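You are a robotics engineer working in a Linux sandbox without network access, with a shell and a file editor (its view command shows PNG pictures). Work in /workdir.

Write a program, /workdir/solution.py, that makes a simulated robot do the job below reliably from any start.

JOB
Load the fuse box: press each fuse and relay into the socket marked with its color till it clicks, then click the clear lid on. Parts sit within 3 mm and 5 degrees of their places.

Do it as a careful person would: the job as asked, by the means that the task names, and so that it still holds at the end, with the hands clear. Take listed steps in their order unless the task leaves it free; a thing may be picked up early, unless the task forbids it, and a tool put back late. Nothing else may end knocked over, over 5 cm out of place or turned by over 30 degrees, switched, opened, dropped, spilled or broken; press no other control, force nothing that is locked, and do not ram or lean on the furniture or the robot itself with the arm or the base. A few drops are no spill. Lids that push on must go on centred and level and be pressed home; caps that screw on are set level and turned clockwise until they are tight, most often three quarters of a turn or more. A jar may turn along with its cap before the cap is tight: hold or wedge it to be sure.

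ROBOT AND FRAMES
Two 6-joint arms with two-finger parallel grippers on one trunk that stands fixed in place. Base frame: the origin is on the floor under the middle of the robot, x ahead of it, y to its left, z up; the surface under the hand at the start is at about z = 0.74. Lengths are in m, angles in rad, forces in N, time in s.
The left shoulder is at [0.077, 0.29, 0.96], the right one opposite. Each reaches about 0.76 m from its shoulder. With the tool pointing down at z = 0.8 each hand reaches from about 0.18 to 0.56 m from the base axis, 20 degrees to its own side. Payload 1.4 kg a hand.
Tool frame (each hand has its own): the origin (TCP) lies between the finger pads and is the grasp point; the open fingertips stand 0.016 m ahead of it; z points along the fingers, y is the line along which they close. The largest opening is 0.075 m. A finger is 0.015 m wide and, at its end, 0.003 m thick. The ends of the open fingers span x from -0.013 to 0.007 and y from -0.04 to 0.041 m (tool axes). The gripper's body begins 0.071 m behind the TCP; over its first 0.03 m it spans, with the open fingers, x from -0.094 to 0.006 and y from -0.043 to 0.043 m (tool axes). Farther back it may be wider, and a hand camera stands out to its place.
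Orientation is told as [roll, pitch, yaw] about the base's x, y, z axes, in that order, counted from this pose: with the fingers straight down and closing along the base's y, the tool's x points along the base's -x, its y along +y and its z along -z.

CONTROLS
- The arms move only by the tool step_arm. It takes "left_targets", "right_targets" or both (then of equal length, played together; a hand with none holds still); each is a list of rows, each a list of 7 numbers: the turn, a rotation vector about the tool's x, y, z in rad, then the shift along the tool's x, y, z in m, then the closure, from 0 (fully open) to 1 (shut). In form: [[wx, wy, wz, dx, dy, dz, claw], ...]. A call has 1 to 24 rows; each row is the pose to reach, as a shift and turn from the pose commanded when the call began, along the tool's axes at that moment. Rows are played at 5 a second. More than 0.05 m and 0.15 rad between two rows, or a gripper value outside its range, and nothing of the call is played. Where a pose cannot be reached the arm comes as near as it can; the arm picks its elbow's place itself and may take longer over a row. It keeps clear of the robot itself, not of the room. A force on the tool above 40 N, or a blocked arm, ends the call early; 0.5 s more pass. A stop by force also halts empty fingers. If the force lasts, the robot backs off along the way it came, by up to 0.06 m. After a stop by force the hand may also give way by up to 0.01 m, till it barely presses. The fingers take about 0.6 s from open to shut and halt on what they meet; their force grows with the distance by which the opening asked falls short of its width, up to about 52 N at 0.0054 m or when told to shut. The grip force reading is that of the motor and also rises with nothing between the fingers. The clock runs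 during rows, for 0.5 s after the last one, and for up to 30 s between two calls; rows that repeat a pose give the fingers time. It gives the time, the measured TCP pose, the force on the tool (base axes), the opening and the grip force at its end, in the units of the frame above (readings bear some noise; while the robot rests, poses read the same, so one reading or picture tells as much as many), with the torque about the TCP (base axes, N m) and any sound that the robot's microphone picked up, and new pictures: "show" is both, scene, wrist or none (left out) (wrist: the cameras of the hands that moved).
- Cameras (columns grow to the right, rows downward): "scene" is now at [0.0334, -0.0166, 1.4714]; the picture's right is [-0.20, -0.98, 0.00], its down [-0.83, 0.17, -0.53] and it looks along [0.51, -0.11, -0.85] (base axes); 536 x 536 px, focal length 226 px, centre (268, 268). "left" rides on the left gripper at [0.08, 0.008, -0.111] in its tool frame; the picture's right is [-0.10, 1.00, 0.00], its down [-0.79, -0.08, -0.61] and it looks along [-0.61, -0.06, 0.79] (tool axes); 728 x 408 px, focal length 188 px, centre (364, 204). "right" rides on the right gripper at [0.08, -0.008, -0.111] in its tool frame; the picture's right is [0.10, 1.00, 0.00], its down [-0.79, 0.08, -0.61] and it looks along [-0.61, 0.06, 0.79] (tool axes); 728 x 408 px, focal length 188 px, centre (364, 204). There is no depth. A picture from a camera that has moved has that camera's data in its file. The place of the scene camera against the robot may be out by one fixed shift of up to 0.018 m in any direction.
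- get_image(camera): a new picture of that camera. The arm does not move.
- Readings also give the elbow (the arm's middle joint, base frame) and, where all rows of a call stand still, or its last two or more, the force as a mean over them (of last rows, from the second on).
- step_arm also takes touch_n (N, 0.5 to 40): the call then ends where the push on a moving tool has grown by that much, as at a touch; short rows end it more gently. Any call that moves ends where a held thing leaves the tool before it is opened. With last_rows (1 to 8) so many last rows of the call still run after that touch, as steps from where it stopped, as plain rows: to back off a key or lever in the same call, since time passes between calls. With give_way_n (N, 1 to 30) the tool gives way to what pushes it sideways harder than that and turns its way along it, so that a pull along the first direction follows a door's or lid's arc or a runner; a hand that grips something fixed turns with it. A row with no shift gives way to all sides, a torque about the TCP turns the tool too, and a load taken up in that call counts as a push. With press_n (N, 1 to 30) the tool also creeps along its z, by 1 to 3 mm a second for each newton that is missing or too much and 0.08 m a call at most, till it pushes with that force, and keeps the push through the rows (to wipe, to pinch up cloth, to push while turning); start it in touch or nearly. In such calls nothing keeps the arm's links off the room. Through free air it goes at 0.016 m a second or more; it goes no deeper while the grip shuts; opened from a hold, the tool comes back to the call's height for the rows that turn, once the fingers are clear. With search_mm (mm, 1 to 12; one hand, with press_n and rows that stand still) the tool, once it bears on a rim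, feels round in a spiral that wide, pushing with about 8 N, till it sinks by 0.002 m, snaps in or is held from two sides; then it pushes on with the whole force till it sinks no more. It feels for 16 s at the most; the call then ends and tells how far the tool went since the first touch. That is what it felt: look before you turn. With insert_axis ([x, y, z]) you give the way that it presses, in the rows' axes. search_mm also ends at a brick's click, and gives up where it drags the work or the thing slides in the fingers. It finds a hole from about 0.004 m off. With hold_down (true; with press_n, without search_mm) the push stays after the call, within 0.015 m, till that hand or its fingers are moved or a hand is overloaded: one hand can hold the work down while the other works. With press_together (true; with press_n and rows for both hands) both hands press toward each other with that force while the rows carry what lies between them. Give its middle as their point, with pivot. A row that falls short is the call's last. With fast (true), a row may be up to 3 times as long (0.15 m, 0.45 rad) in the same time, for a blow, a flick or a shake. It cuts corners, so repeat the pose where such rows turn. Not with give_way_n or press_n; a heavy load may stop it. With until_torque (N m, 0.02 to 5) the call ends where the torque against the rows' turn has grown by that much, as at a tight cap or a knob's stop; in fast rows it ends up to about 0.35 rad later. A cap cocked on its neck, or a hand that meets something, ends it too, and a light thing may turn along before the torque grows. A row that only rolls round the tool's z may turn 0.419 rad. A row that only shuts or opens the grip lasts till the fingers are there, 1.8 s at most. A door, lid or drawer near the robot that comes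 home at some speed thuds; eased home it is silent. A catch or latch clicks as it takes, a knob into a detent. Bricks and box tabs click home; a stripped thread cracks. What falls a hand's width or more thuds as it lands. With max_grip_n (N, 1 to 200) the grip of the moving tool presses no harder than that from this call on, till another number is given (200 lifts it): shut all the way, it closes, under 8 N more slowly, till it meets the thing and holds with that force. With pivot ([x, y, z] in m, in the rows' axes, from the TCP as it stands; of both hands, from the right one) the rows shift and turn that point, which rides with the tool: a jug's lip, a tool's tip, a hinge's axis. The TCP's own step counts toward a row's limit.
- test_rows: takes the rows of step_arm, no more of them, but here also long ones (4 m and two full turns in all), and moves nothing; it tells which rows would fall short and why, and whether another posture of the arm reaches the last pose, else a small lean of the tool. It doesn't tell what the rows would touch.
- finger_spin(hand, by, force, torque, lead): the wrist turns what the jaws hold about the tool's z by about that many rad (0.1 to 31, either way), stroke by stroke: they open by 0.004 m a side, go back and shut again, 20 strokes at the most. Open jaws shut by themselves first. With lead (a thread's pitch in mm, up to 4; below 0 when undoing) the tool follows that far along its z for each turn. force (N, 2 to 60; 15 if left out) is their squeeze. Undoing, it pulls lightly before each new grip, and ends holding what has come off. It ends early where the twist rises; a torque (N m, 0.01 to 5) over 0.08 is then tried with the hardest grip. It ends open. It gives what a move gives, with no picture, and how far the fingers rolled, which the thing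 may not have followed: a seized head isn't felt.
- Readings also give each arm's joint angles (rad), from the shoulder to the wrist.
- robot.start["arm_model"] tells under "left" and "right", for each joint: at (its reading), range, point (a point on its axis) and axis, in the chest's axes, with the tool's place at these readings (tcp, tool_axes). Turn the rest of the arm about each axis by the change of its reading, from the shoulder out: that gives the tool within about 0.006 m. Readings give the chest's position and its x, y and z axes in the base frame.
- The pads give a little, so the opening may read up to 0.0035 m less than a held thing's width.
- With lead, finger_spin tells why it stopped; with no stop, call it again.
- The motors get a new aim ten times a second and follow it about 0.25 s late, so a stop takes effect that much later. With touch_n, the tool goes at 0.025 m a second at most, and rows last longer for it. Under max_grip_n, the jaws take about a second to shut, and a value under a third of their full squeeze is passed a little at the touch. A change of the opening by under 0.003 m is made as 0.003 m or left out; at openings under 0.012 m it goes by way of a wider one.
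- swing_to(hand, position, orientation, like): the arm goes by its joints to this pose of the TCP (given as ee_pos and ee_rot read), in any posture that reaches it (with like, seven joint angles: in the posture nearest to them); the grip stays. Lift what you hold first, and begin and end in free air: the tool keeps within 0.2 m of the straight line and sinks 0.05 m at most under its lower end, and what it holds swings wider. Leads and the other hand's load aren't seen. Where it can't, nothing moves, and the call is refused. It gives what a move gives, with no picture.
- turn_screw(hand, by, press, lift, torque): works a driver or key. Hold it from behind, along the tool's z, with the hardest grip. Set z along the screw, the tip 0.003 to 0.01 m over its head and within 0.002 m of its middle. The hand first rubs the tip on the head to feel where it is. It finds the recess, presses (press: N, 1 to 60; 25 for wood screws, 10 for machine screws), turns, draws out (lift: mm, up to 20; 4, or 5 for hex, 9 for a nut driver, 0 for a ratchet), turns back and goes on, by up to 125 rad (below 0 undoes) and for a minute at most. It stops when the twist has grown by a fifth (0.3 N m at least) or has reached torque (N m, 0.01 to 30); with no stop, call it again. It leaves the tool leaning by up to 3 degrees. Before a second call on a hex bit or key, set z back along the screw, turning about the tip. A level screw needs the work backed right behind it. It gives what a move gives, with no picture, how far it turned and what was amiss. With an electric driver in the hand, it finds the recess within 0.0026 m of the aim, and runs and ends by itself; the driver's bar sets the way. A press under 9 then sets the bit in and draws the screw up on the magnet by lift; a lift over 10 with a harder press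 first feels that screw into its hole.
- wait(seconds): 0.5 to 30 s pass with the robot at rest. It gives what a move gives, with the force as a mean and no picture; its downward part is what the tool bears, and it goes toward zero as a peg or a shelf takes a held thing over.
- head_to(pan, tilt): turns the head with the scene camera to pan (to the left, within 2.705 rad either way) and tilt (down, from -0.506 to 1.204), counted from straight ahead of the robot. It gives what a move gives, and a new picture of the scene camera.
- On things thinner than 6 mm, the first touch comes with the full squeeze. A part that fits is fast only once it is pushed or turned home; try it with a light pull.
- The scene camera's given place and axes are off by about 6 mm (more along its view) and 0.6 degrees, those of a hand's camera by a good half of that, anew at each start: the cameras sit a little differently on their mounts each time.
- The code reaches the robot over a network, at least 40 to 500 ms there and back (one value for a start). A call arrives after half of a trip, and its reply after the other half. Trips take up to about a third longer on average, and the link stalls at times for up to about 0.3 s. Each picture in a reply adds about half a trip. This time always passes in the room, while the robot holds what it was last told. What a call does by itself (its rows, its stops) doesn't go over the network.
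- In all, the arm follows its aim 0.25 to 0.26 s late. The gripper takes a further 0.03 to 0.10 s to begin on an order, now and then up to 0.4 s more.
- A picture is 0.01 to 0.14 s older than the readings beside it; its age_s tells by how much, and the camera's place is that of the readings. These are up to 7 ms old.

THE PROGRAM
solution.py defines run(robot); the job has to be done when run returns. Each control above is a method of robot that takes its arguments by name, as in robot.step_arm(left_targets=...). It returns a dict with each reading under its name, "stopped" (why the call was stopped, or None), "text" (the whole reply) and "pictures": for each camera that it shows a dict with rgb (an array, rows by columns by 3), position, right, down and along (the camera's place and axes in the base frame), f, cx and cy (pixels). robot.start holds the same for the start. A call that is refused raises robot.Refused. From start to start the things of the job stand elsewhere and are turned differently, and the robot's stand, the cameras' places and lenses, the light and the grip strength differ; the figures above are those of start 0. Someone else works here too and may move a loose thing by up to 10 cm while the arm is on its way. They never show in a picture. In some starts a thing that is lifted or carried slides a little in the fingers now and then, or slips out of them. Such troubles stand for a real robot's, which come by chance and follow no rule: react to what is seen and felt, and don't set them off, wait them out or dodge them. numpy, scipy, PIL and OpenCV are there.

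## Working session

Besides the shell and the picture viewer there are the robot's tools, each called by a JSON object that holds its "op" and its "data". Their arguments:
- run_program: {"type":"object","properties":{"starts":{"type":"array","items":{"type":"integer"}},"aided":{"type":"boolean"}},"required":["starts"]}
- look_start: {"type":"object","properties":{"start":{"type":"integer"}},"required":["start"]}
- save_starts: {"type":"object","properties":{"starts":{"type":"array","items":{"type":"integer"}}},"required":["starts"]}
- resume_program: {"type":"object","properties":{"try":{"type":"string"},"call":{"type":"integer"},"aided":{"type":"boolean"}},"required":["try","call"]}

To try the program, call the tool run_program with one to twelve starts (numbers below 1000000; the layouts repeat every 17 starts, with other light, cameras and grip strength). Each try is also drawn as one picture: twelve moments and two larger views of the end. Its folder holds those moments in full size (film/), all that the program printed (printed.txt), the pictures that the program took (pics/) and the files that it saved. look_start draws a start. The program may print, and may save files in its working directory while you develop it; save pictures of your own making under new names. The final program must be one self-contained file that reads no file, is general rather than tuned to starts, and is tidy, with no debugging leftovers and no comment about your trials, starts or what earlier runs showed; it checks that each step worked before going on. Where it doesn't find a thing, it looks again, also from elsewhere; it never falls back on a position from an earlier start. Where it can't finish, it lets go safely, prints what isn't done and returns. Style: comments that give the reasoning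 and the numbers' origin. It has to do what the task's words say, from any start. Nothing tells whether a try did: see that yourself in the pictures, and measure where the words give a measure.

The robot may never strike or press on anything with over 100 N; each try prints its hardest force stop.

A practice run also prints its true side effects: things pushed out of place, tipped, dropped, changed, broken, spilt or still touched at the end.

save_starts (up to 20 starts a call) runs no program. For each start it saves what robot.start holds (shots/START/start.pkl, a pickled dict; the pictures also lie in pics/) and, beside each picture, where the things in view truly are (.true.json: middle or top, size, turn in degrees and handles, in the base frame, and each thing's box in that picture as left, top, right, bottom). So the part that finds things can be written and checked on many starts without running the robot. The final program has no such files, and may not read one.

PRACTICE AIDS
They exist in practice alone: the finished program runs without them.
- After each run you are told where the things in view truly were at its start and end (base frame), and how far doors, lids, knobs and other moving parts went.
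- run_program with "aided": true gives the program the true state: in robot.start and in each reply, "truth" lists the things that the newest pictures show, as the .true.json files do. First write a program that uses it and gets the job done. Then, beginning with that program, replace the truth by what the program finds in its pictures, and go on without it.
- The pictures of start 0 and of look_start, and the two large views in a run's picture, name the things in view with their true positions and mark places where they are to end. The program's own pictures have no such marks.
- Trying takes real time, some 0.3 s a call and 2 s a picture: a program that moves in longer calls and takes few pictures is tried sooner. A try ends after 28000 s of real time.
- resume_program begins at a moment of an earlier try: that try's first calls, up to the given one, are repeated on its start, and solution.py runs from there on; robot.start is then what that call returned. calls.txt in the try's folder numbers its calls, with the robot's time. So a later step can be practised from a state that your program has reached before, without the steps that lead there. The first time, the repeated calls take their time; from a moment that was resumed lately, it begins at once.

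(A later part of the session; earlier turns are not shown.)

```bash
cd /workdir; cat src/30_pictures.py src/35_parts.py
```

```text
# ---------------------------------------------------------------- pictures

RANDOM = np.random.default_rng(0)


class View:
    """One hand-camera picture; `camera` is its pose in the bench frame.

    `hands` are the robot's own shapes that may hide things, with poses in the camera's frame.
    """

    def __init__(self, picture, side):
        self.rgb, self.side = np.ascontiguousarray(picture["rgb"], np.uint8), side
        self.focal, self.centre = picture["f"], np.array([picture["cx"], picture["cy"]])
        self.size = np.array(self.rgb.shape[1::-1])
        self.camera, self.hands, self.cast = np.eye(4), [], np.zeros(2)

    @property
    def smooth(self):
        return cv2.GaussianBlur(self.rgb, (0, 0), 0.6).astype(np.float32)

    def pixels(self, points):
        """Pixel places of points in the camera's frame."""
        return points[..., :2] / np.maximum(points[..., 2:], 1e-3) * self.focal + self.centre

    def project(self, points):
        return self.pixels((points - self.camera[:3, 3]) @ self.camera[:3, :3])

    def sees(self, points, things=(), grow=0.003):
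        """Whether bench points are in the picture and hidden by no hand and none of the things."""
        spot = self.project(points)
        seen = ((spot > 5) & (spot < self.size - 5)).all(1)
        hands = [(self.camera @ frame, solid) for frame, solid in self.hands]
        for items, margin in ((hands, grow), (things, -0.0015)):
            seen[seen] = entries(self.camera[:3, 3], points[seen], items, margin) > 1
        return seen


def sample(image, pixels):
    """Bilinear samples (..., channels) of a float image; pixel centres lie at halves."""
    flat = pixels.reshape(-1, 2).astype(np.float32) - 0.5
    padded = np.vstack([flat, np.zeros((1024 - len(flat) % 1024, 2), np.float32)]).reshape(-1, 1024, 2)
    values = cv2.remap(image, padded, None, cv2.INTER_LINEAR, borderMode=cv2.BORDER_REPLICATE)
    return values.reshape(padded.shape[0] * 1024, -1)[:len(flat)].reshape(pixels.shape[:-1] + (-1,))


def maximise(score, start, spread, first=2000, rounds=8, crowd=400, elite=12):
    """Random search: scatter round the start, then ever closer round the best tries.

    `spread` is a matrix whose rows are the standard steps; `score` rates a stack of tries.
    """
    best = np.atleast_2d(start)
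    for k in range(rounds):
        count, width = (first, 1.0) if k == 0 else (crowd, 0.45 * 0.68 ** (k - 1))
        steps = RANDOM.normal(size=(count, len(spread))) @ spread
        tries = np.vstack([best, best[RANDOM.integers(len(best), size=count)] + width * steps])
        values = np.concatenate([score(tries[i:i + 2000]) for i in range(0, len(tries), 2000)])
        best = tries[np.argsort(-values)[:max(2, elite - k)]]
    return best[0], values.max()


def edge_pixels(view, thing, edges):
    """Where edges show for a pose in the camera's frame, with directions along and inward."""
    spot = view.pixels(apply(thing, edges.points))
    along = unit(view.pixels(apply(thing, edges.points + 1e-4 * edges.along)) - spot)
    across = np.c_[-along[:, 1], along[:, 0]]
    inside = view.pixels(apply(thing, edges.points + 1e-4 * edges.inward)) - spot
    return spot, along, across * np.sign((inside * across).sum(1))[:, None]


def edge_strength(image, blur):
    """For each pixel, the squared slope of the log colours along x, mixed, and along y."""
    logs = np.log(cv2.GaussianBlur(image, (0, 0), blur) + 20)
    dx, dy = (cv2.Sobel(logs, -1, *order, scale=blur / 8) for order in ((1, 0), (0, 1)))
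    return np.dstack([(dx * dx).sum(2), 2 * (dx * dy).sum(2), (dy * dy).sum(2)])


def align_edges(shown, covariance):
    """The change of a thing's pose, within its uncertainty, that lays the most edges on edges of the pictures.

    `shown` lists (view, edge strength, the thing's pose in that camera's frame, edges).
    """
    spread, facings = np.linalg.cholesky(covariance).T, []
    for view, _, thing, edges in shown:
        x, y = edge_pixels(view, thing, edges)[2].T
        facings.append(np.c_[x * x, x * y, y * y].astype(np.float32))

    def score(steps):
        changes = untwist(steps @ spread)
        slopes = np.hstack([(sample(strength, view.pixels(apply(thing @ changes, edges.points))) * facing).sum(-1)
                            for (view, strength, thing, edges), facing in zip(shown, facings)])
        return np.tanh(np.sqrt(np.maximum(slopes, 0)) / 0.25).mean(1) - 0.002 * (steps ** 2).sum(1)

    return untwist(maximise(score, np.zeros(6), 1.3 * np.eye(6), first=2000, crowd=200)[0] @ spread)


def measure_edges(view, image, thing, edges, reach):
    """Look for each edge within `reach` pixels of where a pose (in the camera's frame) puts it.

    Returns the offsets found (pixels, inward), their change with the pose's twist, and which
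    edges showed clearly.
    """
    points = apply(thing, edges.points)
    spot, along, across = edge_pixels(view, thing, edges)
    steps = np.arange(-reach - 1.5, reach + 1.51, 0.25)
    lines = spot[:, None] + steps[:, None] * across[:, None]
    profile = (sample(image, lines + 0.6 * along[:, None]) + sample(image, lines - 0.6 * along[:, None])) / 2
    # A step that only darkens the background is most likely a shadow, so it counts less.
    outer, inner = profile[:, :5].mean(1), profile[:, -5:].mean(1)
    step = inner - outer
    step -= 0.6 * (step * unit(outer)).sum(1, keepdims=True) * unit(outer)
    step = np.where(edges.contrast.any(1, keepdims=True), edges.contrast, step)
    slope = 4 * ndimage.gaussian_filter1d((profile * unit(step)[:, None]).sum(-1), 2, axis=1, order=1)
    peaks = (slope[:, 1:-1] >= slope[:, :-2]) & (slope[:, 1:-1] > slope[:, 2:])
    k = 1 + (peaks * slope[:, 1:-1] * np.exp(-0.5 * (steps[1:-1] / reach) ** 2)).argmax(1)
    before, top, after = (slope[np.arange(len(k)), k + d] for d in (-1, 0, 1))
    offset = steps[k] + 0.125 * (before - after) / np.minimum(before - 2 * top + after, -1e-6)
    clear = (top > 4) & (np.abs(offset) < reach)
    push = np.c_[across, -(across * points[:, :2]).sum(1) / points[:, 2]] * view.focal / points[:, 2:]
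    push = push @ thing[:3, :3]
    return offset, np.c_[np.cross(edges.points, push), push], clear


def edge_system(offset, slope, clear, reach, noise):
    """Boil edge offsets down to six unit-noise equations (rows, misfit) for the pose's twist.

    Blur and glare may fatten or thin a whole outline by some 0.3 pixels. That must not be
    taken for a change of distance, so it is an unknown of its own, and is eliminated.
    """
    weight = clear / (1 + (offset / (0.35 * reach)) ** 2) / noise
    system = np.c_[np.ones(len(offset)), slope, offset] * weight[:, None]
    root = np.linalg.qr(np.vstack([system, np.diag([1 / 0.3] + [1e-6] * 7)]), mode="r")
    return root[1:7, 1:7], root[1:7, 7]


def find_panel(view, image, panel, covariance, things):
    """The panel's pose in the camera's frame, sought within the given uncertainty; or None."""
    vague = np.sqrt(covariance[3:, 3:].trace()) > 0.04
    seen = view.sees(apply(view.camera @ panel, PANEL_SPOTS), things) | vague
    if seen.sum() < 40:
        return None
    # Logarithms turn shadows into offsets, which the local mean brightness then takes out.
    logs = np.log(cv2.GaussianBlur(image, (0, 0), 1.2) + 15)
    bright = logs.mean(2)
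    logs -= (bright + cv2.GaussianBlur(bright, (0, 0), 8))[..., None] / 2
    wanted = np.log(PANEL_SPOT_COLOURS[seen] + 15).astype(np.float32)
    wanted -= wanted.mean(1, keepdims=True) / 2
    wanted -= wanted.mean(0)

    def correlation(twists):
        colours = sample(logs, view.pixels(apply(panel @ untwist(twists), PANEL_SPOTS[seen])))
        colours -= colours.mean(1, keepdims=True)
        return (colours * wanted).sum((1, 2)) / (np.linalg.norm(colours, axis=(1, 2)) + 0.5)

    spread = np.linalg.cholesky(1.5 * covariance + np.diag([0.005] * 3 + [0.0015] * 3) ** 2).T
    best, _ = maximise(correlation, np.zeros(6), spread, first=60000 if vague else 1500, crowd=200)
    if vague:
        best, _ = maximise(correlation, best, np.diag([0.07] * 3 + [0.006] * 3), first=3000)
    edges = PANEL_EDGES[view.sees(apply(view.camera @ panel, PANEL_EDGES.points), things) | vague]
    panel = panel @ untwist(best)
    for reach in (3.0, 2.5, 2.0, 1.5, 1.5):
        offset, slope, clear = measure_edges(view, image, panel, edges, reach)
        rows, misfit = edge_system(offset, slope, clear, reach, 0.7)
        damped = np.vstack([rows, np.linalg.inv(spread).T])
        panel = panel @ untwist(np.linalg.lstsq(damped, np.r_[misfit, np.zeros(6)], rcond=None)[0])
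    return panel if np.mean(clear & (np.abs(offset) < 0.8)) > 0.6 else None
# ---------------------------------------------------------------- finding the parts

SPOT_STEP = 0.005


def chroma(rgb):
    """Two log colour ratios, which shade and shadow leave nearly alone."""
    red, green, blue = np.moveaxis(np.log(np.asarray(rgb, np.float32) + 12), -1, 0)
    return np.stack([red - green, blue - (red + green) / 2], -1)


def backdrops():
    """Where colours other than the mat's belong. The stops round the panel are brown."""
    marks = [(corners((-52, -35.4), (y - 12, y + 12), (-1, 0)), colour) for y, colour in zip(FUSE_ROWS, FUSE_COLOURS.values())]
    marks += [(corners((2.7, 50.4), (y - 18, y + 18), (-1, 0)), colour) for y, colour in zip(RELAY_ROWS, RELAY_COLOURS.values())]
    return [([(np.eye(4), Solid(piece, step=999))], colour) for piece, colour in marks + [
        (corners(*HOLDER), SURFACE_COLOURS["holder"]), (LEAFLET.points, PANEL_GREY),
        (corners((-79, 79), (-155, 155), (BOARD_Z, -34)), FUSE_COLOURS["brown"]),
        (corners((-68, 68), (-142, 142), (BOARD_Z, 0)), PANEL_GREY),
        (corners(*NAME_PLATE, (BOARD_Z - 1, BOARD_Z)), PANEL_GREY)]]


BACKDROPS, BOARD_ONLY = backdrops(), [(np.eye(4), Solid(corners(*BOARD), step=999))]


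def colour_evidence(view, points):
    """How much the pixels at which bench points show speak for (+1) or against (-1) each part, and for bare "metal"."""
    rgb = sample(view.smooth, view.project(points))
    seen, eye = chroma(rgb) - view.cast.astype(np.float32), view.camera[:3, 3]
    # Surfaces keep their chroma to about 0.035; grain adds to that in the dark, clipping in the glare.
    glare = np.clip((rgb.max(1) - 200) / 45, 0, 1)
    spread = (0.035 + (0.07 + 0.15 * glare ** 4) * norm(seen)) ** 2 + (2.5 / (rgb.mean(-1) + 5)) ** 2

    def likeness(colour, palest, deepest):
        full = chroma(colour)
        depth = np.clip(seen @ full / (full @ full + 1e-6), palest, deepest)
        return (1 + ((seen - depth[:, None] * full) ** 2).sum(1) / spread / 6) ** -3

    board, plain = np.isfinite(entries(eye, points, BOARD_ONLY, 0.001)), rgb.max(1) < 250
    backdrop = np.maximum(likeness(SURFACE_COLOURS["mat"], 0.8, 1.2), board * likeness(SURFACE_COLOURS["board"], 0.7, 1.3))
    for things, colour in BACKDROPS + [([(view.camera @ frame, solid) for frame, solid in view.hands], PANEL_GREY)]:
        there = np.isfinite(entries(eye, points, things, 0.002))
        if there.any():
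            backdrop, plain = np.maximum(backdrop, there * likeness(colour, 0.7, 1.3)), plain & ~there
    # Gloss and print make a part look paler than it is, and shade makes colourless things look warm.
    likes = {name: likeness(colour, 0.6 - 0.2 * glare, 1.4) for name, colour in (FUSE_COLOURS | RELAY_COLOURS).items()}
    likes["brown"] *= 1 - glare
    colourless, evidence = likeness(SURFACE_COLOURS["holder"], -0.1, 0.25), {}
    del likes["white"], likes["horn"]
    for name, own in (likes | {"metal": colourless}).items():
        rival = np.max([backdrop] + [like for like in likes.values() if like is not own], 0)
        evidence[name] = (own - rival) / (own + rival + 0.01)
        if name in likes:
            evidence[name] -= 0.5 * colourless / (colourless + own + rival + 0.01) + 0.01 / (own + rival + colourless + 0.01)
    evidence["metal"] -= 0.01 / (colourless + rival + 0.01)
    evidence["white"] = np.minimum(evidence["metal"], (rgb.max(1) - 70) / 70)
    evidence["horn"] = np.minimum(evidence["metal"], 1 - 1.3 * glare)
    # The lid turns the mat or the board under it bluer by 0.1 to 0.2.
    bare = np.where(board, chroma(SURFACE_COLOURS["board"])[1], chroma(SURFACE_COLOURS["mat"])[1])
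    evidence["clear"] = np.where(plain, np.tanh((seen[:, 1] - bare - 0.06) / 0.04), -0.3)
    return evidence


def sharpness(view, spots):
    """Pixels for each mm of table at the spots, 0 where they are hidden."""
    middle = view.project(spots)
    dx, dy = (view.project(spots + step) - middle for step in np.eye(3)[:2] * MM)
    scale = np.sqrt(np.abs(dx[:, 0] * dy[:, 1] - dx[:, 1] * dy[:, 0]))
    slant = unit(view.camera[:3, 3] - spots)[:, 2]
    return scale * (slant > 0.45) * view.sees(spots, [(np.eye(4), FIXTURES), (np.eye(4), LEAFLET)])


def ring(polygon, count):
    """Homogeneous points round a polygon, so many to each side."""
    polygon = np.c_[polygon, np.ones(len(polygon))]
    return np.linspace(polygon, np.roll(polygon, -1, 0), count, endpoint=False, axis=1).reshape(-1, 4)


class Sighting:
    """A picture's surroundings of a part, redrawn as if the camera had looked straight at it."""

    SIZE = 96
    # The outline of a box that is seen from its (+, +, +) side.
    RING = ring([(1, 1, -1), (-1, 1, -1), (-1, 1, 1), (-1, -1, 1), (1, -1, 1), (1, -1, -1)], 6)

    def __init__(self, view, part, rough, things):
        self.part, self.eye, centre, square = part, view.camera[:3, 3], rough[:3, 3], (self.SIZE, self.SIZE)
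        ahead, distance, step = unit(centre - self.eye), norm(centre - self.eye), 0.8 * MM
        right = unit(np.cross(view.camera[:3, 1], ahead))
        axes, focal = np.c_[right, np.cross(ahead, right), ahead], distance / step
        self.lens = np.array([[focal, 0, self.SIZE / 2], [0, focal, self.SIZE / 2], [0, 0, 1]]) @ inv(pose(axes, self.eye))[:3]
        v, u = grid(*[np.arange(self.SIZE) + 0.5 - self.SIZE / 2] * 2)
        rays = np.c_[u * step, v * step, 0 * u + distance] @ axes.T
        # A pixel tells nothing if something lies in front of where the part would be.
        level = np.where(rays[:, 2] * ahead[2] > 0, ahead[2] * distance / (rays[:, 2] + 1e-12), 1)
        depth = np.minimum(np.clip(level, 1 - 35 * step / distance, 1), entries(self.eye, self.eye + rays, [(rough, part.body)]))
        points = self.eye + rays * depth[:, None]
        self.seen = view.sees(points, things, 0.0007).reshape(square)
        self.rgb = sample(view.smooth, view.project(points)).reshape(*square, 3)
        evidence = colour_evidence(view, points)
        self.own, self.metal = ((evidence[name].reshape(square) * self.seen).astype(np.float32) for name in (part.name, "metal"))
        # A part's colour ends at its outline, so a wide patch of that colour counts for half.
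        patch = self.own - 0.5 * np.maximum(cv2.GaussianBlur(self.own, (0, 0), 12), 0)
        edges = edge_strength(self.rgb, 1.2)
        self.slope = np.sqrt(edges[..., 0] + edges[..., 2])
        ridges = edges * (self.seen / (ndimage.maximum_filter(self.slope, 5) ** 2 + 0.1 ** 2))[..., None]
        self.layers, self.blade_layers = (np.dstack([np.cumsum(layer, 1) - layer / 2, ridges]).astype(np.float32)
                                          for layer in (patch, np.maximum(self.metal, 0)))
        self.step, self.blades = step, np.array([ring((pin[[4, 0, 1, 5]] + pin[[6, 2, 3, 7]]) / 2, 3) for pin in part.pins])
        self.weight = min(view.focal * MM / ((centre - self.eye) @ view.camera[:3, 2]), 1.5) ** 1.5

    def pixels(self, points):
        spot = points @ self.lens[:, :3].T + self.lens[:, 3]
        return spot[..., :2] / spot[..., 2:]

    def rate(self, poses, nudges=np.zeros(2), blades=False):
        """Colour evidence inside the outlines of the body and the blades, plus the edges on them.

        A relay's blades count only if asked for, as they would tie the fit to one of its lookalikes.
        """
        signs = np.where(np.einsum("nji,nj->ni", poses[:, :3, :3], self.eye - poses[:, :3, 3]) < 0, -1, 1)
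        lenses, part = self.lens @ poses, self.part
        core = lenses * np.c_[signs * (part.half - part.rounding), np.ones(len(poses))][:, None]
        total = self.enclosed(self.layers, core, self.RING[None], -signs.prod(1), nudges, part.rounding / self.step)
        if part.kind == "fuse" or blades:
            total = total + 0.5 * self.enclosed(self.blade_layers, lenses, self.blades, -signs[:, 1], nudges, 0)
        return self.weight * total

    @staticmethod
    def enclosed(layers, lenses, rings, sense, nudges, margin):
        """The first layer holds running sums, so a walk round a ring sums what is inside (Green's theorem)."""
        spots = (lenses.reshape(-1, 4) @ rings.reshape(-1, 4).T).reshape(len(lenses), 3, len(rings), -1).astype(np.float32)
        spots, sense = np.moveaxis(spots[:, :2] / spots[:, 2:], 1, -1), sense[:, None, None]
        if margin:
            along = unit(np.roll(spots, -1, 2) - spots)
            before = np.roll(along, 1, 2)
            mitre = (along + before) / np.maximum(1 + (along * before).sum(-1, keepdims=True), 1)
            spots = spots + margin * sense[..., None] * mitre[..., ::-1] * [1, -1]
        step = np.roll(spots, -1, 2) - spots
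        values, (du, dv) = sample(layers, spots + step / 2 + nudges[..., None, None, :]), np.moveaxis(step, -1, 0)
        ridge = (values[..., 1] * dv * dv - values[..., 2] * du * dv + values[..., 3] * du * du) / (np.hypot(du, dv) + 1e-6)
        return (4 * ridge + sense * values[..., 0] * dv).sum((1, 2))

    def learn(self, poses):
        """Go by the colours that this very picture has inside and outside the outlines at some likely poses.

        In a hand's shade a part takes on the tint of its surroundings, so its known colour says little.
        """
        inside = np.mean([self.covered(box) for box in apply(poses, self.part.body.box)], 0)
        traits = np.dstack([chroma(self.rgb) / 0.06, np.log(self.rgb.mean(2) + 12) / 0.1, *np.indices(inside.shape) / 12])
        known = self.seen & (np.indices(inside.shape) % 3 == 0).all(0)
        likes = []
        for zone in (inside > 0.93, inside < 0.03):
            apart = cdist(traits.reshape(-1, 5), traits[known & zone], "sqeuclidean")
            likes.append(((1 + apart / 6) ** -4).sum(1).reshape(inside.shape))
        evidence = self.seen * (likes[0] - likes[1]) / (likes[0] + likes[1] + 0.2)
        evidence = 0.6 * evidence + 0.4 * self.own * (self.part.name != "horn")
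        self.layers[..., 0] = np.cumsum(evidence, 1) - evidence / 2

    def recentre(self, at, pixels):
        """Allow for an error of the camera's pose: shift the picture by about that many pixels to fit."""
        nudges = np.stack(grid(*[np.linspace(-2, 2, 17)] * 2), -1)
        best = nudges[np.argmax(self.rate(at[None], nudges * pixels) - 15 * self.weight * norm(nudges) ** 2)]
        self.lens[:2] += np.outer(best * pixels, self.lens[2])

    def covered(self, points):
        mask = np.zeros(self.seen.shape, np.uint8)
        cv2.fillConvexPoly(mask, cv2.convexHull((16 * self.pixels(points) - 8).astype(np.int32)), 1, shift=4)
        return mask > 0

    def worth(self, at):
        """About what `rate` gives for a clear picture of the part at this pose."""
        return self.weight * (self.covered(apply(at, self.part.body.box)) & self.seen).sum()

    def printed(self, at):
        """Evidence for the print where a pose puts it: small marks, lighter or darker than the rest of their face."""
        total, bright = 0.0, self.part.ink * np.log(self.rgb + 12).mean(2)
        ink = bright - ndimage.grey_opening(bright, 9)       # shadows are wider than 9 pixels, so they drop out
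        for zone, face in self.part.prints:
            middle = apply(at, zone).mean(0)
            inside, around = (self.covered(apply(at, points)) & self.seen for points in (zone, face))
            if unit(self.eye - middle) @ unit(middle - at[:3, 3]) > 0.3 and min(inside.sum(), (around & ~inside).sum()) > 15:
                total += inside.sum() * (np.clip((ink[inside].mean() - ink[around & ~inside].mean()) / 0.12, 0, 1) - 0.4)
        return self.weight * total

    def pinned(self, at):
        """Evidence for the pins where a pose puts them: colourless, with edges along their sides."""
        part, eye = self.part, apply(inv(at), self.eye[None])[0]
        body, marked = self.covered(apply(at, part.body.box)), np.zeros(self.seen.shape, bool)
        for pin in part.pins:
            marked |= self.covered(apply(at, pin))
        free = self.seen & ~ndimage.binary_dilation(body, iterations=2)
        if eye[2] < -part.half[2]:
            free |= self.seen & ndimage.binary_erosion(body, iterations=2)
        dv, du = np.gradient(cv2.GaussianBlur(marked.astype(np.float32), (0, 0), 0.7))
        ridge = (self.layers[..., 1] * du * du + self.layers[..., 2] * du * dv + self.layers[..., 3] * dv * dv) / (np.hypot(du, dv) + 1e-6)
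        signs = np.tanh(self.slope / 0.25) - 0.4 + np.where(body, 0, 0.4 * self.metal + 0.15)
        return self.weight * np.array([(signs * marked)[free].sum(), 4 * (ridge - 0.2 * np.hypot(du, dv))[free].sum()])

    def detail(self, at):
        return self.printed(at) + self.pinned(at).sum()


def best_views(place, size, views, things, most=6):
    """The pictures that show best what lies within some distance of a place."""
    probes = place + corners((-1, 0, 1), (-1, 0, 1), (0.4,)) * size / MM
    scales = np.array([view.sees(probes, things).mean() ** 2 / max(apply(inv(view.camera), probes)[4, 2], 0.1)
                       / norm(view.camera[:3, 3] - probes[4]) for view in views])
    return [views[i] for i in np.argsort(-scales)[:most] if scales[i] > 0.1 * scales.max()]


def sightings(part, rough, views, things):
    return [Sighting(view, part, rough, things) for view in best_views(rough[:3, 3], np.median(part.half), views, things)]


def best_pose(seen, start, spread, **options):
    """The best resting pose within a spread (turns about, then shifts along the bench's axes) and its rating."""
    worth, box = sum(one.worth(start) for one in seen), seen[0].part.body.box * 0.85

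    def placed(steps):
        moved = untwist(steps)
        return pose(moved[..., :3, :3] @ start[:3, :3], start[:3, 3] + moved[..., :3, 3])

    def score(steps):
        poses = placed(steps)
        points = apply(poses, box)
        lowest = (points[..., 2] - surface_height(points)).min(1) / MM
        # The body cannot sink into what it rests on, and it is seldom far above that.
        return sum(one.rate(poses) for one in seen) - worth * (0.06 * np.maximum(-lowest, 0) + 0.015 * np.maximum(lowest - 6, 0))

    steps, value = maximise(score, np.zeros(6), np.diag(spread), **options)
    return placed(steps), value


def lay(part, at):
    """A pose squared up and set down on the surface under it."""
    axis = np.abs(at[2, :3]).argmax()
    up = at[:3, axis] * np.sign(at[2, axis])
    level = untwist(np.r_[unit(np.cross(up, UP)) * np.arccos(min(up[2], 1)), 0, 0, 0]) @ pose(at[:3, :3])
    return shift([*at[:2, 3], surface_height(at[None, :3, 3])[0] + part.half[axis]]) @ level


def fit_part(part, place, views, things, slack):
    """How a part lies at about this place: its pose, how well that fits (up to 1) and how sure its direction is.

    `slack` is how far (pixels of a sighting) the pictures may disagree.
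    """
    seen, size = sightings(part, shift(place), views, things), np.median(part.half)
    if not seen:
        return shift(place), 0.0, 0.0
    rests = {"fuse": [turn(0, np.pi / 2), turn(0, np.pi), turn(1, np.pi / 2)], "relay": [turn(0, np.pi / 2)]}
    tries = [best_pose(seen, lay(part, shift(place) @ rest), (0, 0, 2.5, size / 2, size / 2, 0), first=900, rounds=6, crowd=80, elite=7)
             for rest in rests[part.kind]]
    # A part may lean on an edge or on another part, but that has to fit clearly better.
    starts = [best_pose(seen, start, np.r_[0.25, 0.25, 0.2, [size / 4] * 3], first=700, rounds=5, crowd=120)
              for start, _ in sorted(tries, key=lambda item: -item[1])[:2]]
    start = max(starts, key=lambda item: item[1])[0]
    seen = sightings(part, start, views, things) or seen
    for one in seen:
        one.recentre(start, slack)
    free, free_value = best_pose(seen, start, np.r_[[0.1] * 3, [size / 8] * 3], first=300, crowd=120)
    flat, flat_value = best_pose(seen, lay(part, free), (0, 0, 0.1, size / 8, size / 8, 0), first=100, rounds=5, crowd=60, elite=5)
    worth = sum(one.worth(free) for one in seen) + 300
    leaning = free_value - flat_value > 0.03 * worth
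    at, lead = orient(part, free if leaning else flat, seen)
    return at, quality(at, seen) + min(0, max(free_value, flat_value) - sum(one.rate(at[None])[0] for one in seen)) / worth, lead


def fit_in_slot(part, slot, views, things, slack):
    """As `fit_part`, for a part that stands in a slot."""
    seen = sightings(part, slot, views, things)
    for one in seen:
        one.recentre(slot, slack)
    return slot, quality(slot, seen), np.inf


def quality(at, seen):
    """Near 1 for a part that shows clearly at this pose, below 0.3 where it is not."""
    return sum(one.rate(at[None])[0] + 3 * one.printed(at) for one in seen) / (sum(one.worth(at) for one in seen) + 300)


def locate(part, places, views, things, slack):
    """The best fit at any of the places, or in a slot of the holder near one."""
    fits = [(None, 0.0, 0.0)]
    if part.kind == "lid":
        return sorted(fits + [find_lid(part, place, views, things) for place in places], key=lambda fit: -fit[1])
    for place in places:
        slots = [shift([x * MM, y * MM, HOLDER_Z * MM + part.half[2]]) for x, y in HOLDER_SLOTS[part.kind]]
        slots = [slot for slot in slots if norm(slot[:2, 3] - place[:2]) < 0.012]
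        fits += [fit_in_slot(part, slot, views, things, slack) for slot in slots]
        # A brown fuse is seen so poorly on the brown holder that a free fit could go anywhere.
        if not slots or (part.name != "brown" and fits[-1][1] < 0.5):
            fits.append(fit_part(part, place, views, things, slack))
    fits = [fit for fit in fits if fit[0] is None or clearance(fit[0][None, :3, 3], things) > 0.001]
    return sorted(fits, key=lambda fit: -fit[1])


def orient(part, at, seen):
    """Of the poses that look alike, the one that shows pins and print where they are, and its lead."""
    options = at @ part.lookalikes
    scores = np.array([sum(one.detail(option) for one in seen) for option in options])
    tips = apply(options, part.tip)[:, 0]
    slots = np.array(HOLDER_SLOTS[part.kind] + [part.socket[:2, 3] / MM]) * MM
    slotted = (norm(tips[:, None, :2] - slots).min(1) < 0.005) & (np.abs(options[:, 0, 0]) > 0.9) & (options[:, 2, 2] > 0.9)
    scores += np.where(slotted, 150, -1e3 * (tips[:, 2] < surface_height(tips) - 0.006))
    best = scores.argmax()
    return options[best], scores[best] - scores[options[:, :3, 2] @ options[best, :3, 2] < 0.5].max(initial=-1e3)


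def candidates(parts, views, spots, things):
    """For each part, the few places among the spots at which its colour shows in most pictures."""
    sums, weights = np.zeros((len(parts), len(spots))), np.full(len(spots), 0.2)
    for view in views:
        weight = np.minimum(sharpness(view, spots), 1) ** 2
        near = np.flatnonzero(weight > 0.05)
        near = near[view.sees(spots[near], things)]
        if len(near):
            evidence = colour_evidence(view, spots[near])
            sums[:, near] += weight[near] * (np.array([evidence[part.name] for part in parts]) + 1) / 2
            weights[near] += weight[near]
    places, cells = [], tuple(np.round((spots[:, :2] - spots[:, :2].min(0)) / SPOT_STEP).astype(int).T)
    for part, share in zip(parts, sums / weights):
        chart = np.zeros(np.max(cells, 1) + 1)
        chart[cells] = share
        share = ndimage.gaussian_filter(chart, 0.3 * np.median(part.solid.high - part.solid.low if part.kind == "lid" else 2 * part.half) / SPOT_STEP, mode="constant")[cells]
        slots = [norm(spots[:, :2] - np.array(slot) * MM).argmin() for slot in HOLDER_SLOTS[part.kind]]
        found = [i for i in slots if share[i] > 0.2 and surface_height(spots[None, i])[0] == HOLDER_Z * MM]
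        # The holder has the brown fuse's colour all over, and the panel with its foot plate that of grey and white parts.
        share[(surface_height(spots) == HOLDER_Z * MM) | within(spots[:, :2], (-0.085, -0.16), (0.085, 0.16))] *= 0.5
        enough = max(0.6 * share.max(), 0.1)
        for _ in range(3):
            share[(norm(spots[:, None, :2] - spots[found, :2]) < 2 * part.solid.high[:2].max()).any(1)] = 0
            found += [share.argmax()] if share.max() > enough else []
        places.append(spots[found])
    return places
```

```bash
cd /workdir; cat src/37_lid.py src/40_calibration.py
```

```text
# ---------------------------------------------------------------- exact poses from edges

def outlines(part, at, views, things):
    """For each picture that shows them: the view, the part's pose in its camera's frame, and a set of edges."""
    for view in views:
        thing = inv(view.camera) @ at
        for edges in part.outlines(inv(thing)[:3, 3]):
            edges = edges[view.sees(apply(at, edges.points), things, 0.0015)]
            if len(edges.rows) > 3:
                yield view, thing, edges


def polish(part, at, start, spread, views, things):
    """A pose that is right to a pixel or two, made exact; and the share of the part's edges that show there.

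    `start` is the pose to be expected, and the rows of `spread` the standard twists by which that may be off.
    """
    images, prior = {view: view.rgb.astype(np.float32) for view in views}, np.linalg.inv(spread).T
    for reach in (3.0, 2.5, 2.0, 1.5, 1.5):
        rows, misfit, found = [prior], [-prior @ twist(inv(start) @ at)], [[False]]
        for view, thing, edges in outlines(part, at, views, things):
            offset, slope, clear = measure_edges(view, images[view], thing, edges, reach)
            system = edge_system(offset, slope, clear, reach, 0.8)
            rows.append(system[0])
            misfit.append(system[1])
            found.append(clear & (np.abs(offset) < 1.2))
        at = at @ untwist(np.linalg.lstsq(np.vstack(rows), np.concatenate(misfit), rcond=None)[0])
    return at, np.concatenate(found).mean()


def fit_lid(lid, start, spread, views, things):
    """As `polish`, for a lid that may be some pixels off."""
    at = start
    for blur, scale in ((2.5, 1), (1.2, 0.1)):
        # The cover only tints what is behind it, so its edges are about half as strong as others.
        shown = [(view, 4 * edge_strength(view.rgb.astype(np.float32), blur), thing, edges)
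                 for view, thing, edges in outlines(lid, at, views, things)]
        if shown:
            at = at @ align_edges(shown, scale * spread.T @ spread)
    return polish(lid, at, start, spread, views, things)


def find_lid(lid, place, views, things):
    """As `fit_part`, for the lid. Its handle is a bar that is darker than what lies round it, which gives the start."""
    middle = np.array([*place[:2], surface_height(place[None])[0] + 0.056])
    views, darks = best_views(middle, 0.04, views, things), []
    if not views:
        return None, 0.0, 0.0
    for view in views:
        bright, width = np.log(view.smooth.mean(2) + 12), int(0.045 * view.focal / norm(view.camera[:3, 3] - middle))
        darks.append(cv2.GaussianBlur(np.minimum(ndimage.grey_closing(bright, width) - bright, 0.7), (0, 0), width / 12))
    probes, signs = corners((0,), (-44, -24, -16, -8, 0, 8, 16, 24, 44), (0,)), np.array([-1.5] + [1] * 7 + [-1.5])

    def placed(steps):
        return shift(middle + steps[..., :3]) @ turn(2, steps[..., 3]) @ turn(0, steps[..., 4])

    def darkness(steps):
        values = np.array([sample(dark, view.project(apply(placed(steps), probes)))[..., 0] @ signs for view, dark in zip(views, darks)])
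        return values.mean(0) + values.min(0) / 2 - 0.05 * (steps[:, 4] / 0.1) ** 2 - 0.05 * (steps[:, 2] / 0.015) ** 2

    start = placed(maximise(darkness, np.zeros(5), np.diag([0.03, 0.03, 0.014, 2, 0.08]), first=20000, rounds=10)[0])
    return *fit_lid(lid, start, np.diag([0.06, 0.08, 0.05, 0.002, 0.003, 0.003]), views, things), np.inf
# ---------------------------------------------------------------- where everything truly is

SIDES = ("left", "right")


class Calibration:
    """Kalman filter over the arms' errors and the places of the bench and the panel.

    The readings come from the motors, so each true joint angle is taken as the reading plus
    an offset, a sag with the gravity torque, play that gravity takes up, play that trails the
    last motion, and a small rest that changes as the joint moves. Every picture corrects all
    of it from the edges of the panel's marks, the board and the fingers.
    """

    OFFSET, SAG, DROOP, TRAIL, MOUNT, REST, FOOT = (np.arange(6) + 6 * k for k in range(7))
    ARM = {"left": 0, "right": 42}
    BENCH, PANEL = np.arange(6) + 84, np.arange(6) + 90
    REST_SIGMA = np.array([2.0, 1.5, 1.5, 1.5, 2.0, 2.5]) * 1e-3
    PANEL_SIGMA = np.array([1e-4, 1e-4, 0.004, 0.0006, 0.0006, 1e-5])      # it is loose between stops

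    def __init__(self, mounts, bench):
        arm = np.r_[[0.035] * 6, 1e-4, 0.003, 0.005, 0.02, 0.02, 0.02, 1e-4, 1e-4, 1e-4, [0.004] * 3,
                    [0.003] * 6, [0.006] * 3, [0.003, 0.003, 0.005], self.REST_SIGMA, [0.005] * 3, [0.004] * 3]
        self.sigma = np.r_[arm, arm, 0.001, 0.001, 0.06, 0.04, 0.09, 0.002, self.PANEL_SIGMA]
        self.state, self.covariance = np.zeros(len(self.sigma)), np.diag(self.sigma ** 2)
        self.mounts, self.rough_bench = mounts, bench
        self.q, self.trail = {}, {side: np.zeros(6) for side in SIDES}

    def follow(self, side, q):
        """Take up new joint readings."""
        travel = q - self.q.get(side, q)
        self.q[side] = q
        self.trail[side] = np.clip(self.trail[side] + travel / 0.004, -1, 1)
        self.fade(self.REST + self.ARM[side], np.exp(-np.abs(travel) / 0.1 - np.abs(travel).max() / 0.5))

    def fade(self, index, keep):
        """Let some of the state drift back toward its first, unknown condition."""
        scale = np.ones(len(self.state))
        scale[index] = keep
        self.state *= scale
        self.covariance = self.covariance * np.outer(scale, scale) + np.diag((1 - scale ** 2) * self.sigma ** 2)

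    def joint_errors(self, side, q, trail, state):
        arm, load = state[..., self.ARM[side]:], gravity_load(q)
        return (arm[..., self.OFFSET] + arm[..., self.SAG] * load + arm[..., self.DROOP] * np.tanh(load / 0.1)
                + arm[..., self.TRAIL] * trail + arm[..., self.REST])

    def frames(self, state=None):
        """Poses of the hands, the cameras and the panel in the bench frame."""
        state = self.state if state is None else state
        base = inv(self.rough_bench @ untwist(state[..., self.BENCH]))
        out = {"base": base, "bench": np.broadcast_to(np.eye(4), base.shape), "panel": untwist(state[..., self.PANEL])}
        for side, q in self.q.items():
            out[side + " base"] = (base @ shift(ARM_BASE[side]) @ untwist(state[..., self.FOOT + self.ARM[side]])
                                   @ shift(-ARM_BASE[side]))
            out[side] = out[side + " base"] @ forward(side, q + self.joint_errors(side, q, self.trail[side], state))
            out[side + " camera"] = out[side] @ self.mounts[side] @ untwist(state[..., self.MOUNT + self.ARM[side]])
        return out

    def relative(self, viewer, names, state):
        """Poses of frames as another frame sees them, with their twists' change with the state."""
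        frames, out = self.frames(state + 1e-6 * np.vstack([0 * state, np.eye(len(state))])), {}
        for name in names:
            poses = inv(frames[viewer]) @ frames[name]
            change = inv(poses[0]) @ poses[1:]
            out[name] = poses[0], np.c_[change[:, 2, 1], change[:, 0, 2], change[:, 1, 0], change[:, :3, 3]].T / 1e-6
        return out

    def solve(self, state, rows, misfit):
        """One Gauss-Newton step from `state` for measurements scaled to unit noise."""
        gain = self.covariance @ rows.T
        gain = np.linalg.solve(rows @ gain + np.eye(len(rows)), gain.T).T
        return self.state + gain @ (misfit + rows @ (state - self.state)), self.covariance - gain @ rows @ self.covariance

    def pulled(self, viewer, name, target):
        """The state that most cheaply shows a frame at a target pose; a start for the edge fit."""
        state, weight = self.state, 1 / np.array([0.002] * 3 + [0.0001] * 3)
        for _ in range(3):
            thing, change = self.relative(viewer, [name], state)[name]
            state, _ = self.solve(state, weight[:, None] * change, weight * twist(inv(thing) @ target))
        return state

    def spread(self, viewer, name):
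        """A frame's pose as another frame sees it, and the covariance of its twist."""
        thing, change = self.relative(viewer, [name], self.state)[name]
        return thing, change @ self.covariance @ change.T + 1e-10 * np.eye(6)

    def fit(self, views, state, shown, noise):
        """Fit the state to edges in pictures from one camera pose. `shown` names each frame's edges.

        Returns the share of each frame's edges that lie where they belong, and keeps the
        result if that is enough for one of them.
        """
        images, found = [view.rgb.astype(np.float32) for view in views], {}
        for reach in (2.5, 2.0, 1.5, 1.5):
            rows, misfit = [np.zeros((1, len(state)))], [[0.0]]
            for name, (thing, change) in self.relative(views[0].side + " camera", shown, state).items():
                offset, slope, clear = (np.concatenate(column) for column in zip(
                    *[measure_edges(view, image, thing, shown[name], reach) for view, image in zip(views, images)]))
                found[name] = np.mean(clear & (np.abs(offset) < 0.8))
                system = edge_system(offset, slope, clear, reach, noise)
                rows.append(system[0] @ change)
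                misfit.append(system[1])
            state, covariance = self.solve(state, np.vstack(rows), np.concatenate(misfit))
        if max(found.values(), default=0) < 0.45:
            return {}
        self.state, self.covariance = state, (covariance + covariance.T) / 2
        return found

    def fit_fingers(self, views):
        """Find how a camera sits on its mount: its open fingers are all that stays put in its pictures."""
        side = views[0].side
        strength = np.median([edge_strength(view.rgb.astype(np.float32), 1.2) for view in views], axis=0)
        hand, covariance = self.spread(side + " camera", side)
        hand = hand @ align_edges([(views[0], strength, hand, FINGER_EDGES)], 2 * covariance)
        return self.fit(views, self.pulled(side + " camera", side, hand), {side: FINGER_EDGES}, 1.5)

    def correct(self, view, things):
        """Correct the state from the panel and the bench in a picture."""
        camera, image, state = view.side + " camera", view.rgb.astype(np.float32), self.state

        def visible(name, edges):
            frames = self.frames(state)
            view.camera = frames[camera]
            edges = edges.outline((inv(frames[name]) @ view.camera)[:3, 3])
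            return edges[view.sees(apply(frames[name], edges.points), things)]

        bench_edges = visible("bench", BENCH_EDGES)
        panel, (bench, covariance) = find_panel(view, image, *self.spread(camera, "panel"), things), self.spread(camera, "bench")
        if panel is not None:
            state = self.pulled(camera, "panel", panel)
        elif np.sqrt(covariance[3:, 3:].trace()) > 0.015:
            return {}                    # too unsure to tell one edge from the next
        elif len(bench_edges.rows) > 30:
            state = self.pulled(camera, "bench", bench @ align_edges([(view, edge_strength(image, 1.2), bench, bench_edges)], covariance))
        shown = {"panel": visible("panel", PANEL_EDGES), "bench": visible("bench", BENCH_EDGES)}
        # Edges are good to about 0.3 pixels, but neighbours err together.
        return self.fit([view], state, {name: edges for name, edges in shown.items() if len(edges.rows) > 15}, 0.8)
```

```bash
cd /workdir; cat src/50_motion.py
```

```text
# ---------------------------------------------------------------- moving the arms

PICK_RISE, STAND_OFF, RELEASE = 0.035, 0.045, 0.004


class Setback(Exception):
    """A step did not work out; the caller looks again and tries anew."""


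def other(side):
    return SIDES[side == "left"]


def reported_pose(reply, side):
    return pose(Rotation.from_euler("xyz", reply[side + "_ee_rot"]).as_matrix(), reply[side + "_ee_pos"]) @ TOOL_DOWN


class Hand:
    """What is known of one arm besides its calibration."""

    # Friction makes each joint stop this far (rad) short of its aim, whichever way it moves.
    DEAD_BAND = np.array([4.0, 14.0, 9.0, 10.5, 9.0, 7.0]) * 1e-3
    STIFFNESS = np.array([80.0, 80.0, 80.0, 10.0, 10.0, 10.0])       # N m for each rad of lead, from the force readings

    def __init__(self):
        self.aim = None                   # the commanded pose; None after a stop has changed it
        self.heading = np.zeros(6)        # the way each joint was last driven, -1 to 1
        self.claw, self.opening, self.force, self.push = 0.0, FULL_OPENING, np.zeros(3), 0.0
        self.held, self.cast = None, np.zeros(2)      # the part in it; its camera's colour cast


class Rig:
    """Both arms, moved in true poses of the bench frame and kept clear of what is known to be there."""

    PARKED = {"left": np.array([0.1, -0.15, 1.75, 1.35, 0, 0]), "right": np.array([-0.1, -0.15, 1.75, 1.35, 0, 0])}
    TRAVEL_MARGIN = 0.012

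    def __init__(self, robot):
        self.robot, self.hands, self.loose, mounts = robot, {side: Hand() for side in SIDES}, [], {}
        for side in SIDES:
            picture = robot.start["pictures"][side]
            axes = Rotation.from_matrix(np.c_[picture["right"], picture["down"], picture["along"]]).as_matrix()
            mounts[side] = inv(reported_pose(robot.start, side)) @ pose(axes, picture["position"])
        # The search for the panel starts from the middle of the table in front of the robot.
        self.calibration = Calibration(mounts, shift([0.5, -0.12, 0.74 - MAT_Z * MM]))
        self.unseen = [(np.eye(4), Solid(corners((-900, 900), (-1500, 1500), (-300, 50)), step=9999))]
        self.clicked = False
        self.absorb(robot.start)

    def absorb(self, reply):
        for side, hand in self.hands.items():
            self.calibration.follow(side, inverse(side, reported_pose(reply, side)))
            hand.opening, hand.force = reply[side + "_width"], np.array(reply[side + "_force"])
        self.frames = self.calibration.frames()
        self.clicked |= any(sound in str(reply.get("heard")) for sound in ("snap", "click"))
        return reply

    # ---- true angles and readings

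    def angles(self, side, tool=None):
        """True joint angles for tool poses, or for the present one."""
        return inverse(side, inv(self.frames[side + " base"]) @ (self.frames[side] if tool is None else tool))

    def tool(self, side, angles):
        return self.frames[side + " base"] @ forward(side, angles)

    def readings(self, side, angles):
        """What the motors will read when the joints truly stand at these angles."""
        calibration = self.calibration
        trail = np.clip(calibration.trail[side] + (angles - self.angles(side)) / 0.004, -1, 1)
        return angles - calibration.joint_errors(side, angles, trail, calibration.state)

    def room(self, side, tool):
        """Joint travel left at tool poses, less what the friction lead takes."""
        angles = self.angles(side, tool)
        offset = self.calibration.state[Calibration.OFFSET + Calibration.ARM[side]]
        return np.minimum(joint_room(angles), joint_room(angles - offset) - 0.025)

    # ---- obstacles

    def arm_shapes(self, side, loaded=True):
        hand, base = self.hands[side], self.frames[side + " base"]
        shapes = [(self.frames[side], hand_shape(hand.opening))]
        if hand.held and loaded:
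            shapes.append((self.frames[side] @ hand.held.pose, hand.held.solid))
        joints = [ARM_BASE[side]] + arm_points(side, self.angles(side))
        for a, b in zip(joints, joints[1:3]):
            across = unit(np.cross(UP, joints[3] - joints[0]))
            shapes.append((base @ pose(np.c_[np.cross(across, unit(b - a)), across, unit(b - a)], a), LINK))
        return shapes

    def resting(self, but=()):
        held = [hand.held for hand in self.hands.values()]
        return [(thing.pose, thing.solid) for thing in self.loose
                if thing.pose is not None and thing not in held and thing not in but]

    def scenery(self, but=()):
        fixed = [(np.eye(4), solid) for solid in (MAT, FIXTURES, LEAFLET)] + [(self.frames["base"], ROOM)]
        return fixed + self.unseen + self.resting(but)

    def occluders(self, but=()):
        """What can hide a thing from a camera, besides the arms."""
        carried = [(self.frames[side] @ hand.held.pose, hand.held.body)
                   for side, hand in self.hands.items() if hand.held and hand.held not in but]
        return [(np.eye(4), FIXTURES), (np.eye(4), LEAFLET)] + self.resting(but) + carried

    def gaps(self, side, angles, things=None, limit=0.03):
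        """Clearance of the arm, with what it holds, at each of a stack of true angles."""
        if things is None:
            # The robot keeps its arms apart by their readings, which are some centimetres off.
            return np.minimum(self.gaps(side, angles, self.scenery()),
                              self.gaps(side, angles, self.arm_shapes(other(side)), 0.05) - 0.02)
        hand, tools = self.hands[side], self.tool(side, angles)
        gaps = separation(tools, hand_shape(hand.opening), things, limit)
        if hand.held:
            gaps = np.minimum(gaps, separation(tools @ hand.held.pose, hand.held.solid, things, limit))
        elbow, wrist, _ = arm_points(side, angles)
        forearm = apply(self.frames[side + " base"], np.linspace(elbow, wrist, 6, axis=1))
        return np.minimum(gaps, clearance(forearm, things, LINK_RADIUS + limit) - LINK_RADIUS)

    def route(self, side, goal):
        """Corners of a clear path in joint space, from a lazily checked road map; or None."""
        start, lever = self.angles(side), np.array([0.5, 0.5, 0.4, 0.25, 0.2, 0.12])
        end_gaps = self.gaps(side, np.array([start, goal]))

        def passable(a, b):
            points = np.linspace(a, b, 3 + int(np.abs(b - a) @ lever / 0.012))
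            # An end that is itself close to something may be left and reached all the same.
            need = np.minimum(*[gap - 0.001 + 0.08 * np.abs(points - end) @ lever
                                for gap, end in zip(end_gaps, (start, goal))])
            return (self.gaps(side, points) > np.minimum(need, self.TRAVEL_MARGIN)).all()

        if passable(start, goal):
            return np.array([start, goal])
        for count in (60, 250):
            ends = self.tool(side, np.array([start, goal]))
            raised = self.angles(side, np.concatenate([shift(UP * h) @ ends for h in (0.03, 0.07, 0.13)]
                                                      + [ends @ shift(-UP * h) for h in (0.04, 0.1)]))
            mixes = RANDOM.dirichlet([0.6, 0.6, 0.4], count) @ np.array([start, goal, self.PARKED[side]])
            nodes = np.vstack([raised, self.PARKED[side], mixes + RANDOM.normal(size=(count, 6)) * 0.2])
            nodes = nodes[joint_room(nodes) > 0.09]
            nodes = np.vstack([start, goal, nodes[self.gaps(side, nodes) > 1.5 * self.TRAVEL_MARGIN]])
            cost = norm((nodes[:, None] - nodes) * lever) + 0.02
            checked = set()
            for _ in range(count):
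                distance, back = dijkstra(cost, indices=0, return_predecessors=True)
                if np.isinf(distance[1]):
                    break
                path = [1]
                while path[-1]:
                    path.append(back[path[-1]])
                for i, j in zip(path, path[1:]):
                    if (i, j) not in checked and not passable(nodes[i], nodes[j]):
                        cost[i, j] = cost[j, i] = np.inf
                        break
                    checked.add((i, j))
                else:
                    return nodes[path[::-1]]
        return None

    # ---- commands

    def know_aim(self, side):
        """Rows count from the commanded pose. A swing to where the hand is makes that known."""
        hand = self.hands[side]
        if hand.aim is None:
            hand.aim, hand.heading, hand.push = forward(side, self.calibration.q[side]), np.zeros(6), 0.0
            angles = Rotation.from_matrix((hand.aim @ TOOL_DOWN)[:3, :3]).as_euler("xyz")
            try:
                self.absorb(self.robot.swing_to(hand=side, position=hand.aim[:3, 3].tolist(), orientation=angles.tolist()))
            except self.robot.Refused:
                pass                     # close by the other hand; a stop leaves the aim about here anyway

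    def send(self, side, aims, claw=None, **options):
        """Command poses in the readings' frame, with rows in between where they lie too far apart.

        Returns whether all were played; a stop ends it early.
        """
        self.know_aim(side)
        hand, poses = self.hands[side], []
        for before, aim in zip([hand.aim, *aims], aims):
            step = twist(inv(before) @ aim)
            poses += list(self.straight(before, aim, 2 + int(max(norm(step[:3]) / 0.145, norm(step[3:]) / 0.048)))[1:])
        hand.claw = float(hand.claw if claw is None else claw)
        for i in range(0, len(poses), 24):
            rows = [[*twist(inv(hand.aim) @ aim).tolist(), hand.claw] for aim in poses[i:i + 24]]
            reply = self.absorb(self.robot.step_arm(**{side + "_targets": rows}, **options))
            hand.aim = None if reply["stopped"] or "out of reach" in reply["text"] else poses[i + len(rows) - 1]
            if hand.held and hand.opening < 0.002:
                part, hand.held = hand.held, None
                part.pose = self.frames[side] @ part.pose
                raise Setback(f"the {part} slipped out of the {side} hand")
            if hand.aim is None:
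                return False
        return True

    def follow(self, side, path, pace=1.0, push=0.0):
        """Move through true joint angles, each joint aiming ahead by its dead band.

        `pace` is the share of the top speed. The end is eased so that no joint overshoots.
        `push` (N) adds the lead that makes the tool press straight down that much harder.
        """
        self.know_aim(side)
        hand, now = self.hands[side], self.calibration.q[side]
        path = np.vstack([np.linspace(a, b, 8, endpoint=False) for a, b in zip(path, path[1:])] + [path[-1]])
        tools = forward(side, path)
        steps = np.array([twist(step) for step in inv(tools[:-1]) @ tools[1:]])
        # A row may be 0.15 rad and 0.05 m long; a third of that is left for the lead.
        length = np.r_[0, np.cumsum(np.maximum(norm(steps[:, :3]) / 0.105, norm(steps[:, 3:]) / 0.032) / pace + 1e-9)]
        speed = np.r_[0.4, np.ones(int(length[-1])), 0.45, 0.15]
        stations = np.cumsum(speed) / speed.sum() * length[-1]
        goals = self.readings(side, np.stack([np.interp(stations, length, column) for column in path.T], -1))
        aims, heading = [], 0.7 * hand.heading
        for before, goal, force in zip(np.vstack([now, goals]), goals, np.interp(range(len(goals)), (-1, 2), (hand.push, push))):
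            heading = np.clip(heading + (goal - before) / 0.0005, -1, 1)
            lead = heading * hand.DEAD_BAND - (jacobian(side, goal)[5] * force / hand.STIFFNESS if force else 0)
            aims.append(np.clip(goal + lead, JOINT_LOW - [0, 0, 0.1, 0, 0, 0] + 0.003, JOINT_HIGH - 0.003))
        hand.heading, hand.push = heading, push
        return self.send(side, forward(side, np.array(aims)))

    def travel(self, side, goal):
        """Go to true joint angles by a clear path."""
        path = self.route(side, goal)
        if path is None:
            raise Setback(f"no clear path for the {side} arm")
        if not self.follow(side, path):
            raise Setback(f"the {side} arm was stopped on its way")

    def straight(self, start, goal, count=8):
        """Tool poses along a straight line."""
        return start @ untwist(np.linspace(0, 1, count)[:, None] * twist(inv(start) @ goal))

    def slide(self, side, goal, pace=0.4, push=0.0):
        """Move the tool along a straight line."""
        return self.follow(side, self.angles(side, self.straight(self.frames[side], goal)), pace, push)

    def settle(self, side, goal, tolerance=(0.001, 0.001, 0.0015), tries=4):
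        """Slide to a pose and correct until the TCP, or the held part's pins, are within a tolerance along the bench's axes."""
        held = self.hands[side].held
        points = apply(held.pose, np.vstack(held.pins)) if held else np.zeros((1, 3))
        for _ in range(tries):
            if not self.slide(side, goal, 0.3):
                raise Setback(f"the {side} hand met something")
            if (np.abs(apply(self.frames[side] - goal, points)) < tolerance).all():
                break

    def grip(self, side, opening, force=200):
        """Set the fingers; 0 shuts them on what is between them."""
        self.know_aim(side)
        self.send(side, [self.hands[side].aim], np.clip(1 - opening / FULL_OPENING, 0, 1), max_grip_n=force)

    def let_go(self, side, stroke=RELEASE):
        """Open the fingers a little; the part's pose is a bench pose again."""
        hand = self.hands[side]
        part, hand.held = hand.held, None
        if part:
            part.pose = self.frames[side] @ part.pose
        self.grip(side, hand.opening + 0.001 + 2 * stroke)

    def rise(self, side, height=PICK_RISE):
        return self.slide(side, shift(UP * height) @ self.frames[side], 0.3)

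    # ---- looking

    def hands_in_view(self, side):
        shapes = [(self.frames[side], hand_shape(self.hands[side].opening, 2))] + self.arm_shapes(other(side), False)
        return [(inv(self.frames[side + " camera"]) @ frame, solid) for frame, solid in shapes]

    def look(self, side):
        """Take a picture with one hand's camera, and let it correct the calibration."""
        view = View(self.robot.get_image(camera=side)["pictures"][side], side)
        view.hands, view.cast = self.hands_in_view(side), self.hands[side].cast
        view.found = self.calibration.correct(view, self.occluders())
        self.frames = self.calibration.frames()
        view.camera, view.hands = self.frames[side + " camera"], self.hands_in_view(side)
        return view

    def viewpoints(self, side, targets, distance, elevation=(40, 90), count=3000, keep=150):
        """True angles and camera poses of clear places from which a target shows beside the fingers."""
        targets = np.atleast_2d(targets)[RANDOM.integers(len(np.atleast_2d(targets)), size=count)]
        rise, bearing = RANDOM.uniform(*elevation, count) * DEG, RANDOM.uniform(-np.pi, np.pi, count)
        sight = turn(2, bearing) @ turn(1, np.pi / 2 + rise) @ turn(2, RANDOM.uniform(-np.pi, np.pi, count))
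        # The fingers fill the picture's lower half; the target is put 15 to 38 degrees above the middle.
        aside = turn(1, RANDOM.uniform(-25, 25, count) * DEG) @ turn(0, -RANDOM.uniform(15, 38, count) * DEG)
        cameras = shift(targets) @ sight @ shift(-RANDOM.uniform(*distance, count)[:, None] * UP) @ aside
        tools = cameras @ inv(self.frames[side + " camera"]) @ self.frames[side]
        good = np.flatnonzero(self.room(side, tools) > 0.08)[:keep]
        angles = self.angles(side, tools[good])
        clear = self.gaps(side, angles) > 1.3 * self.TRAVEL_MARGIN
        return angles[clear], cameras[good][clear]
```

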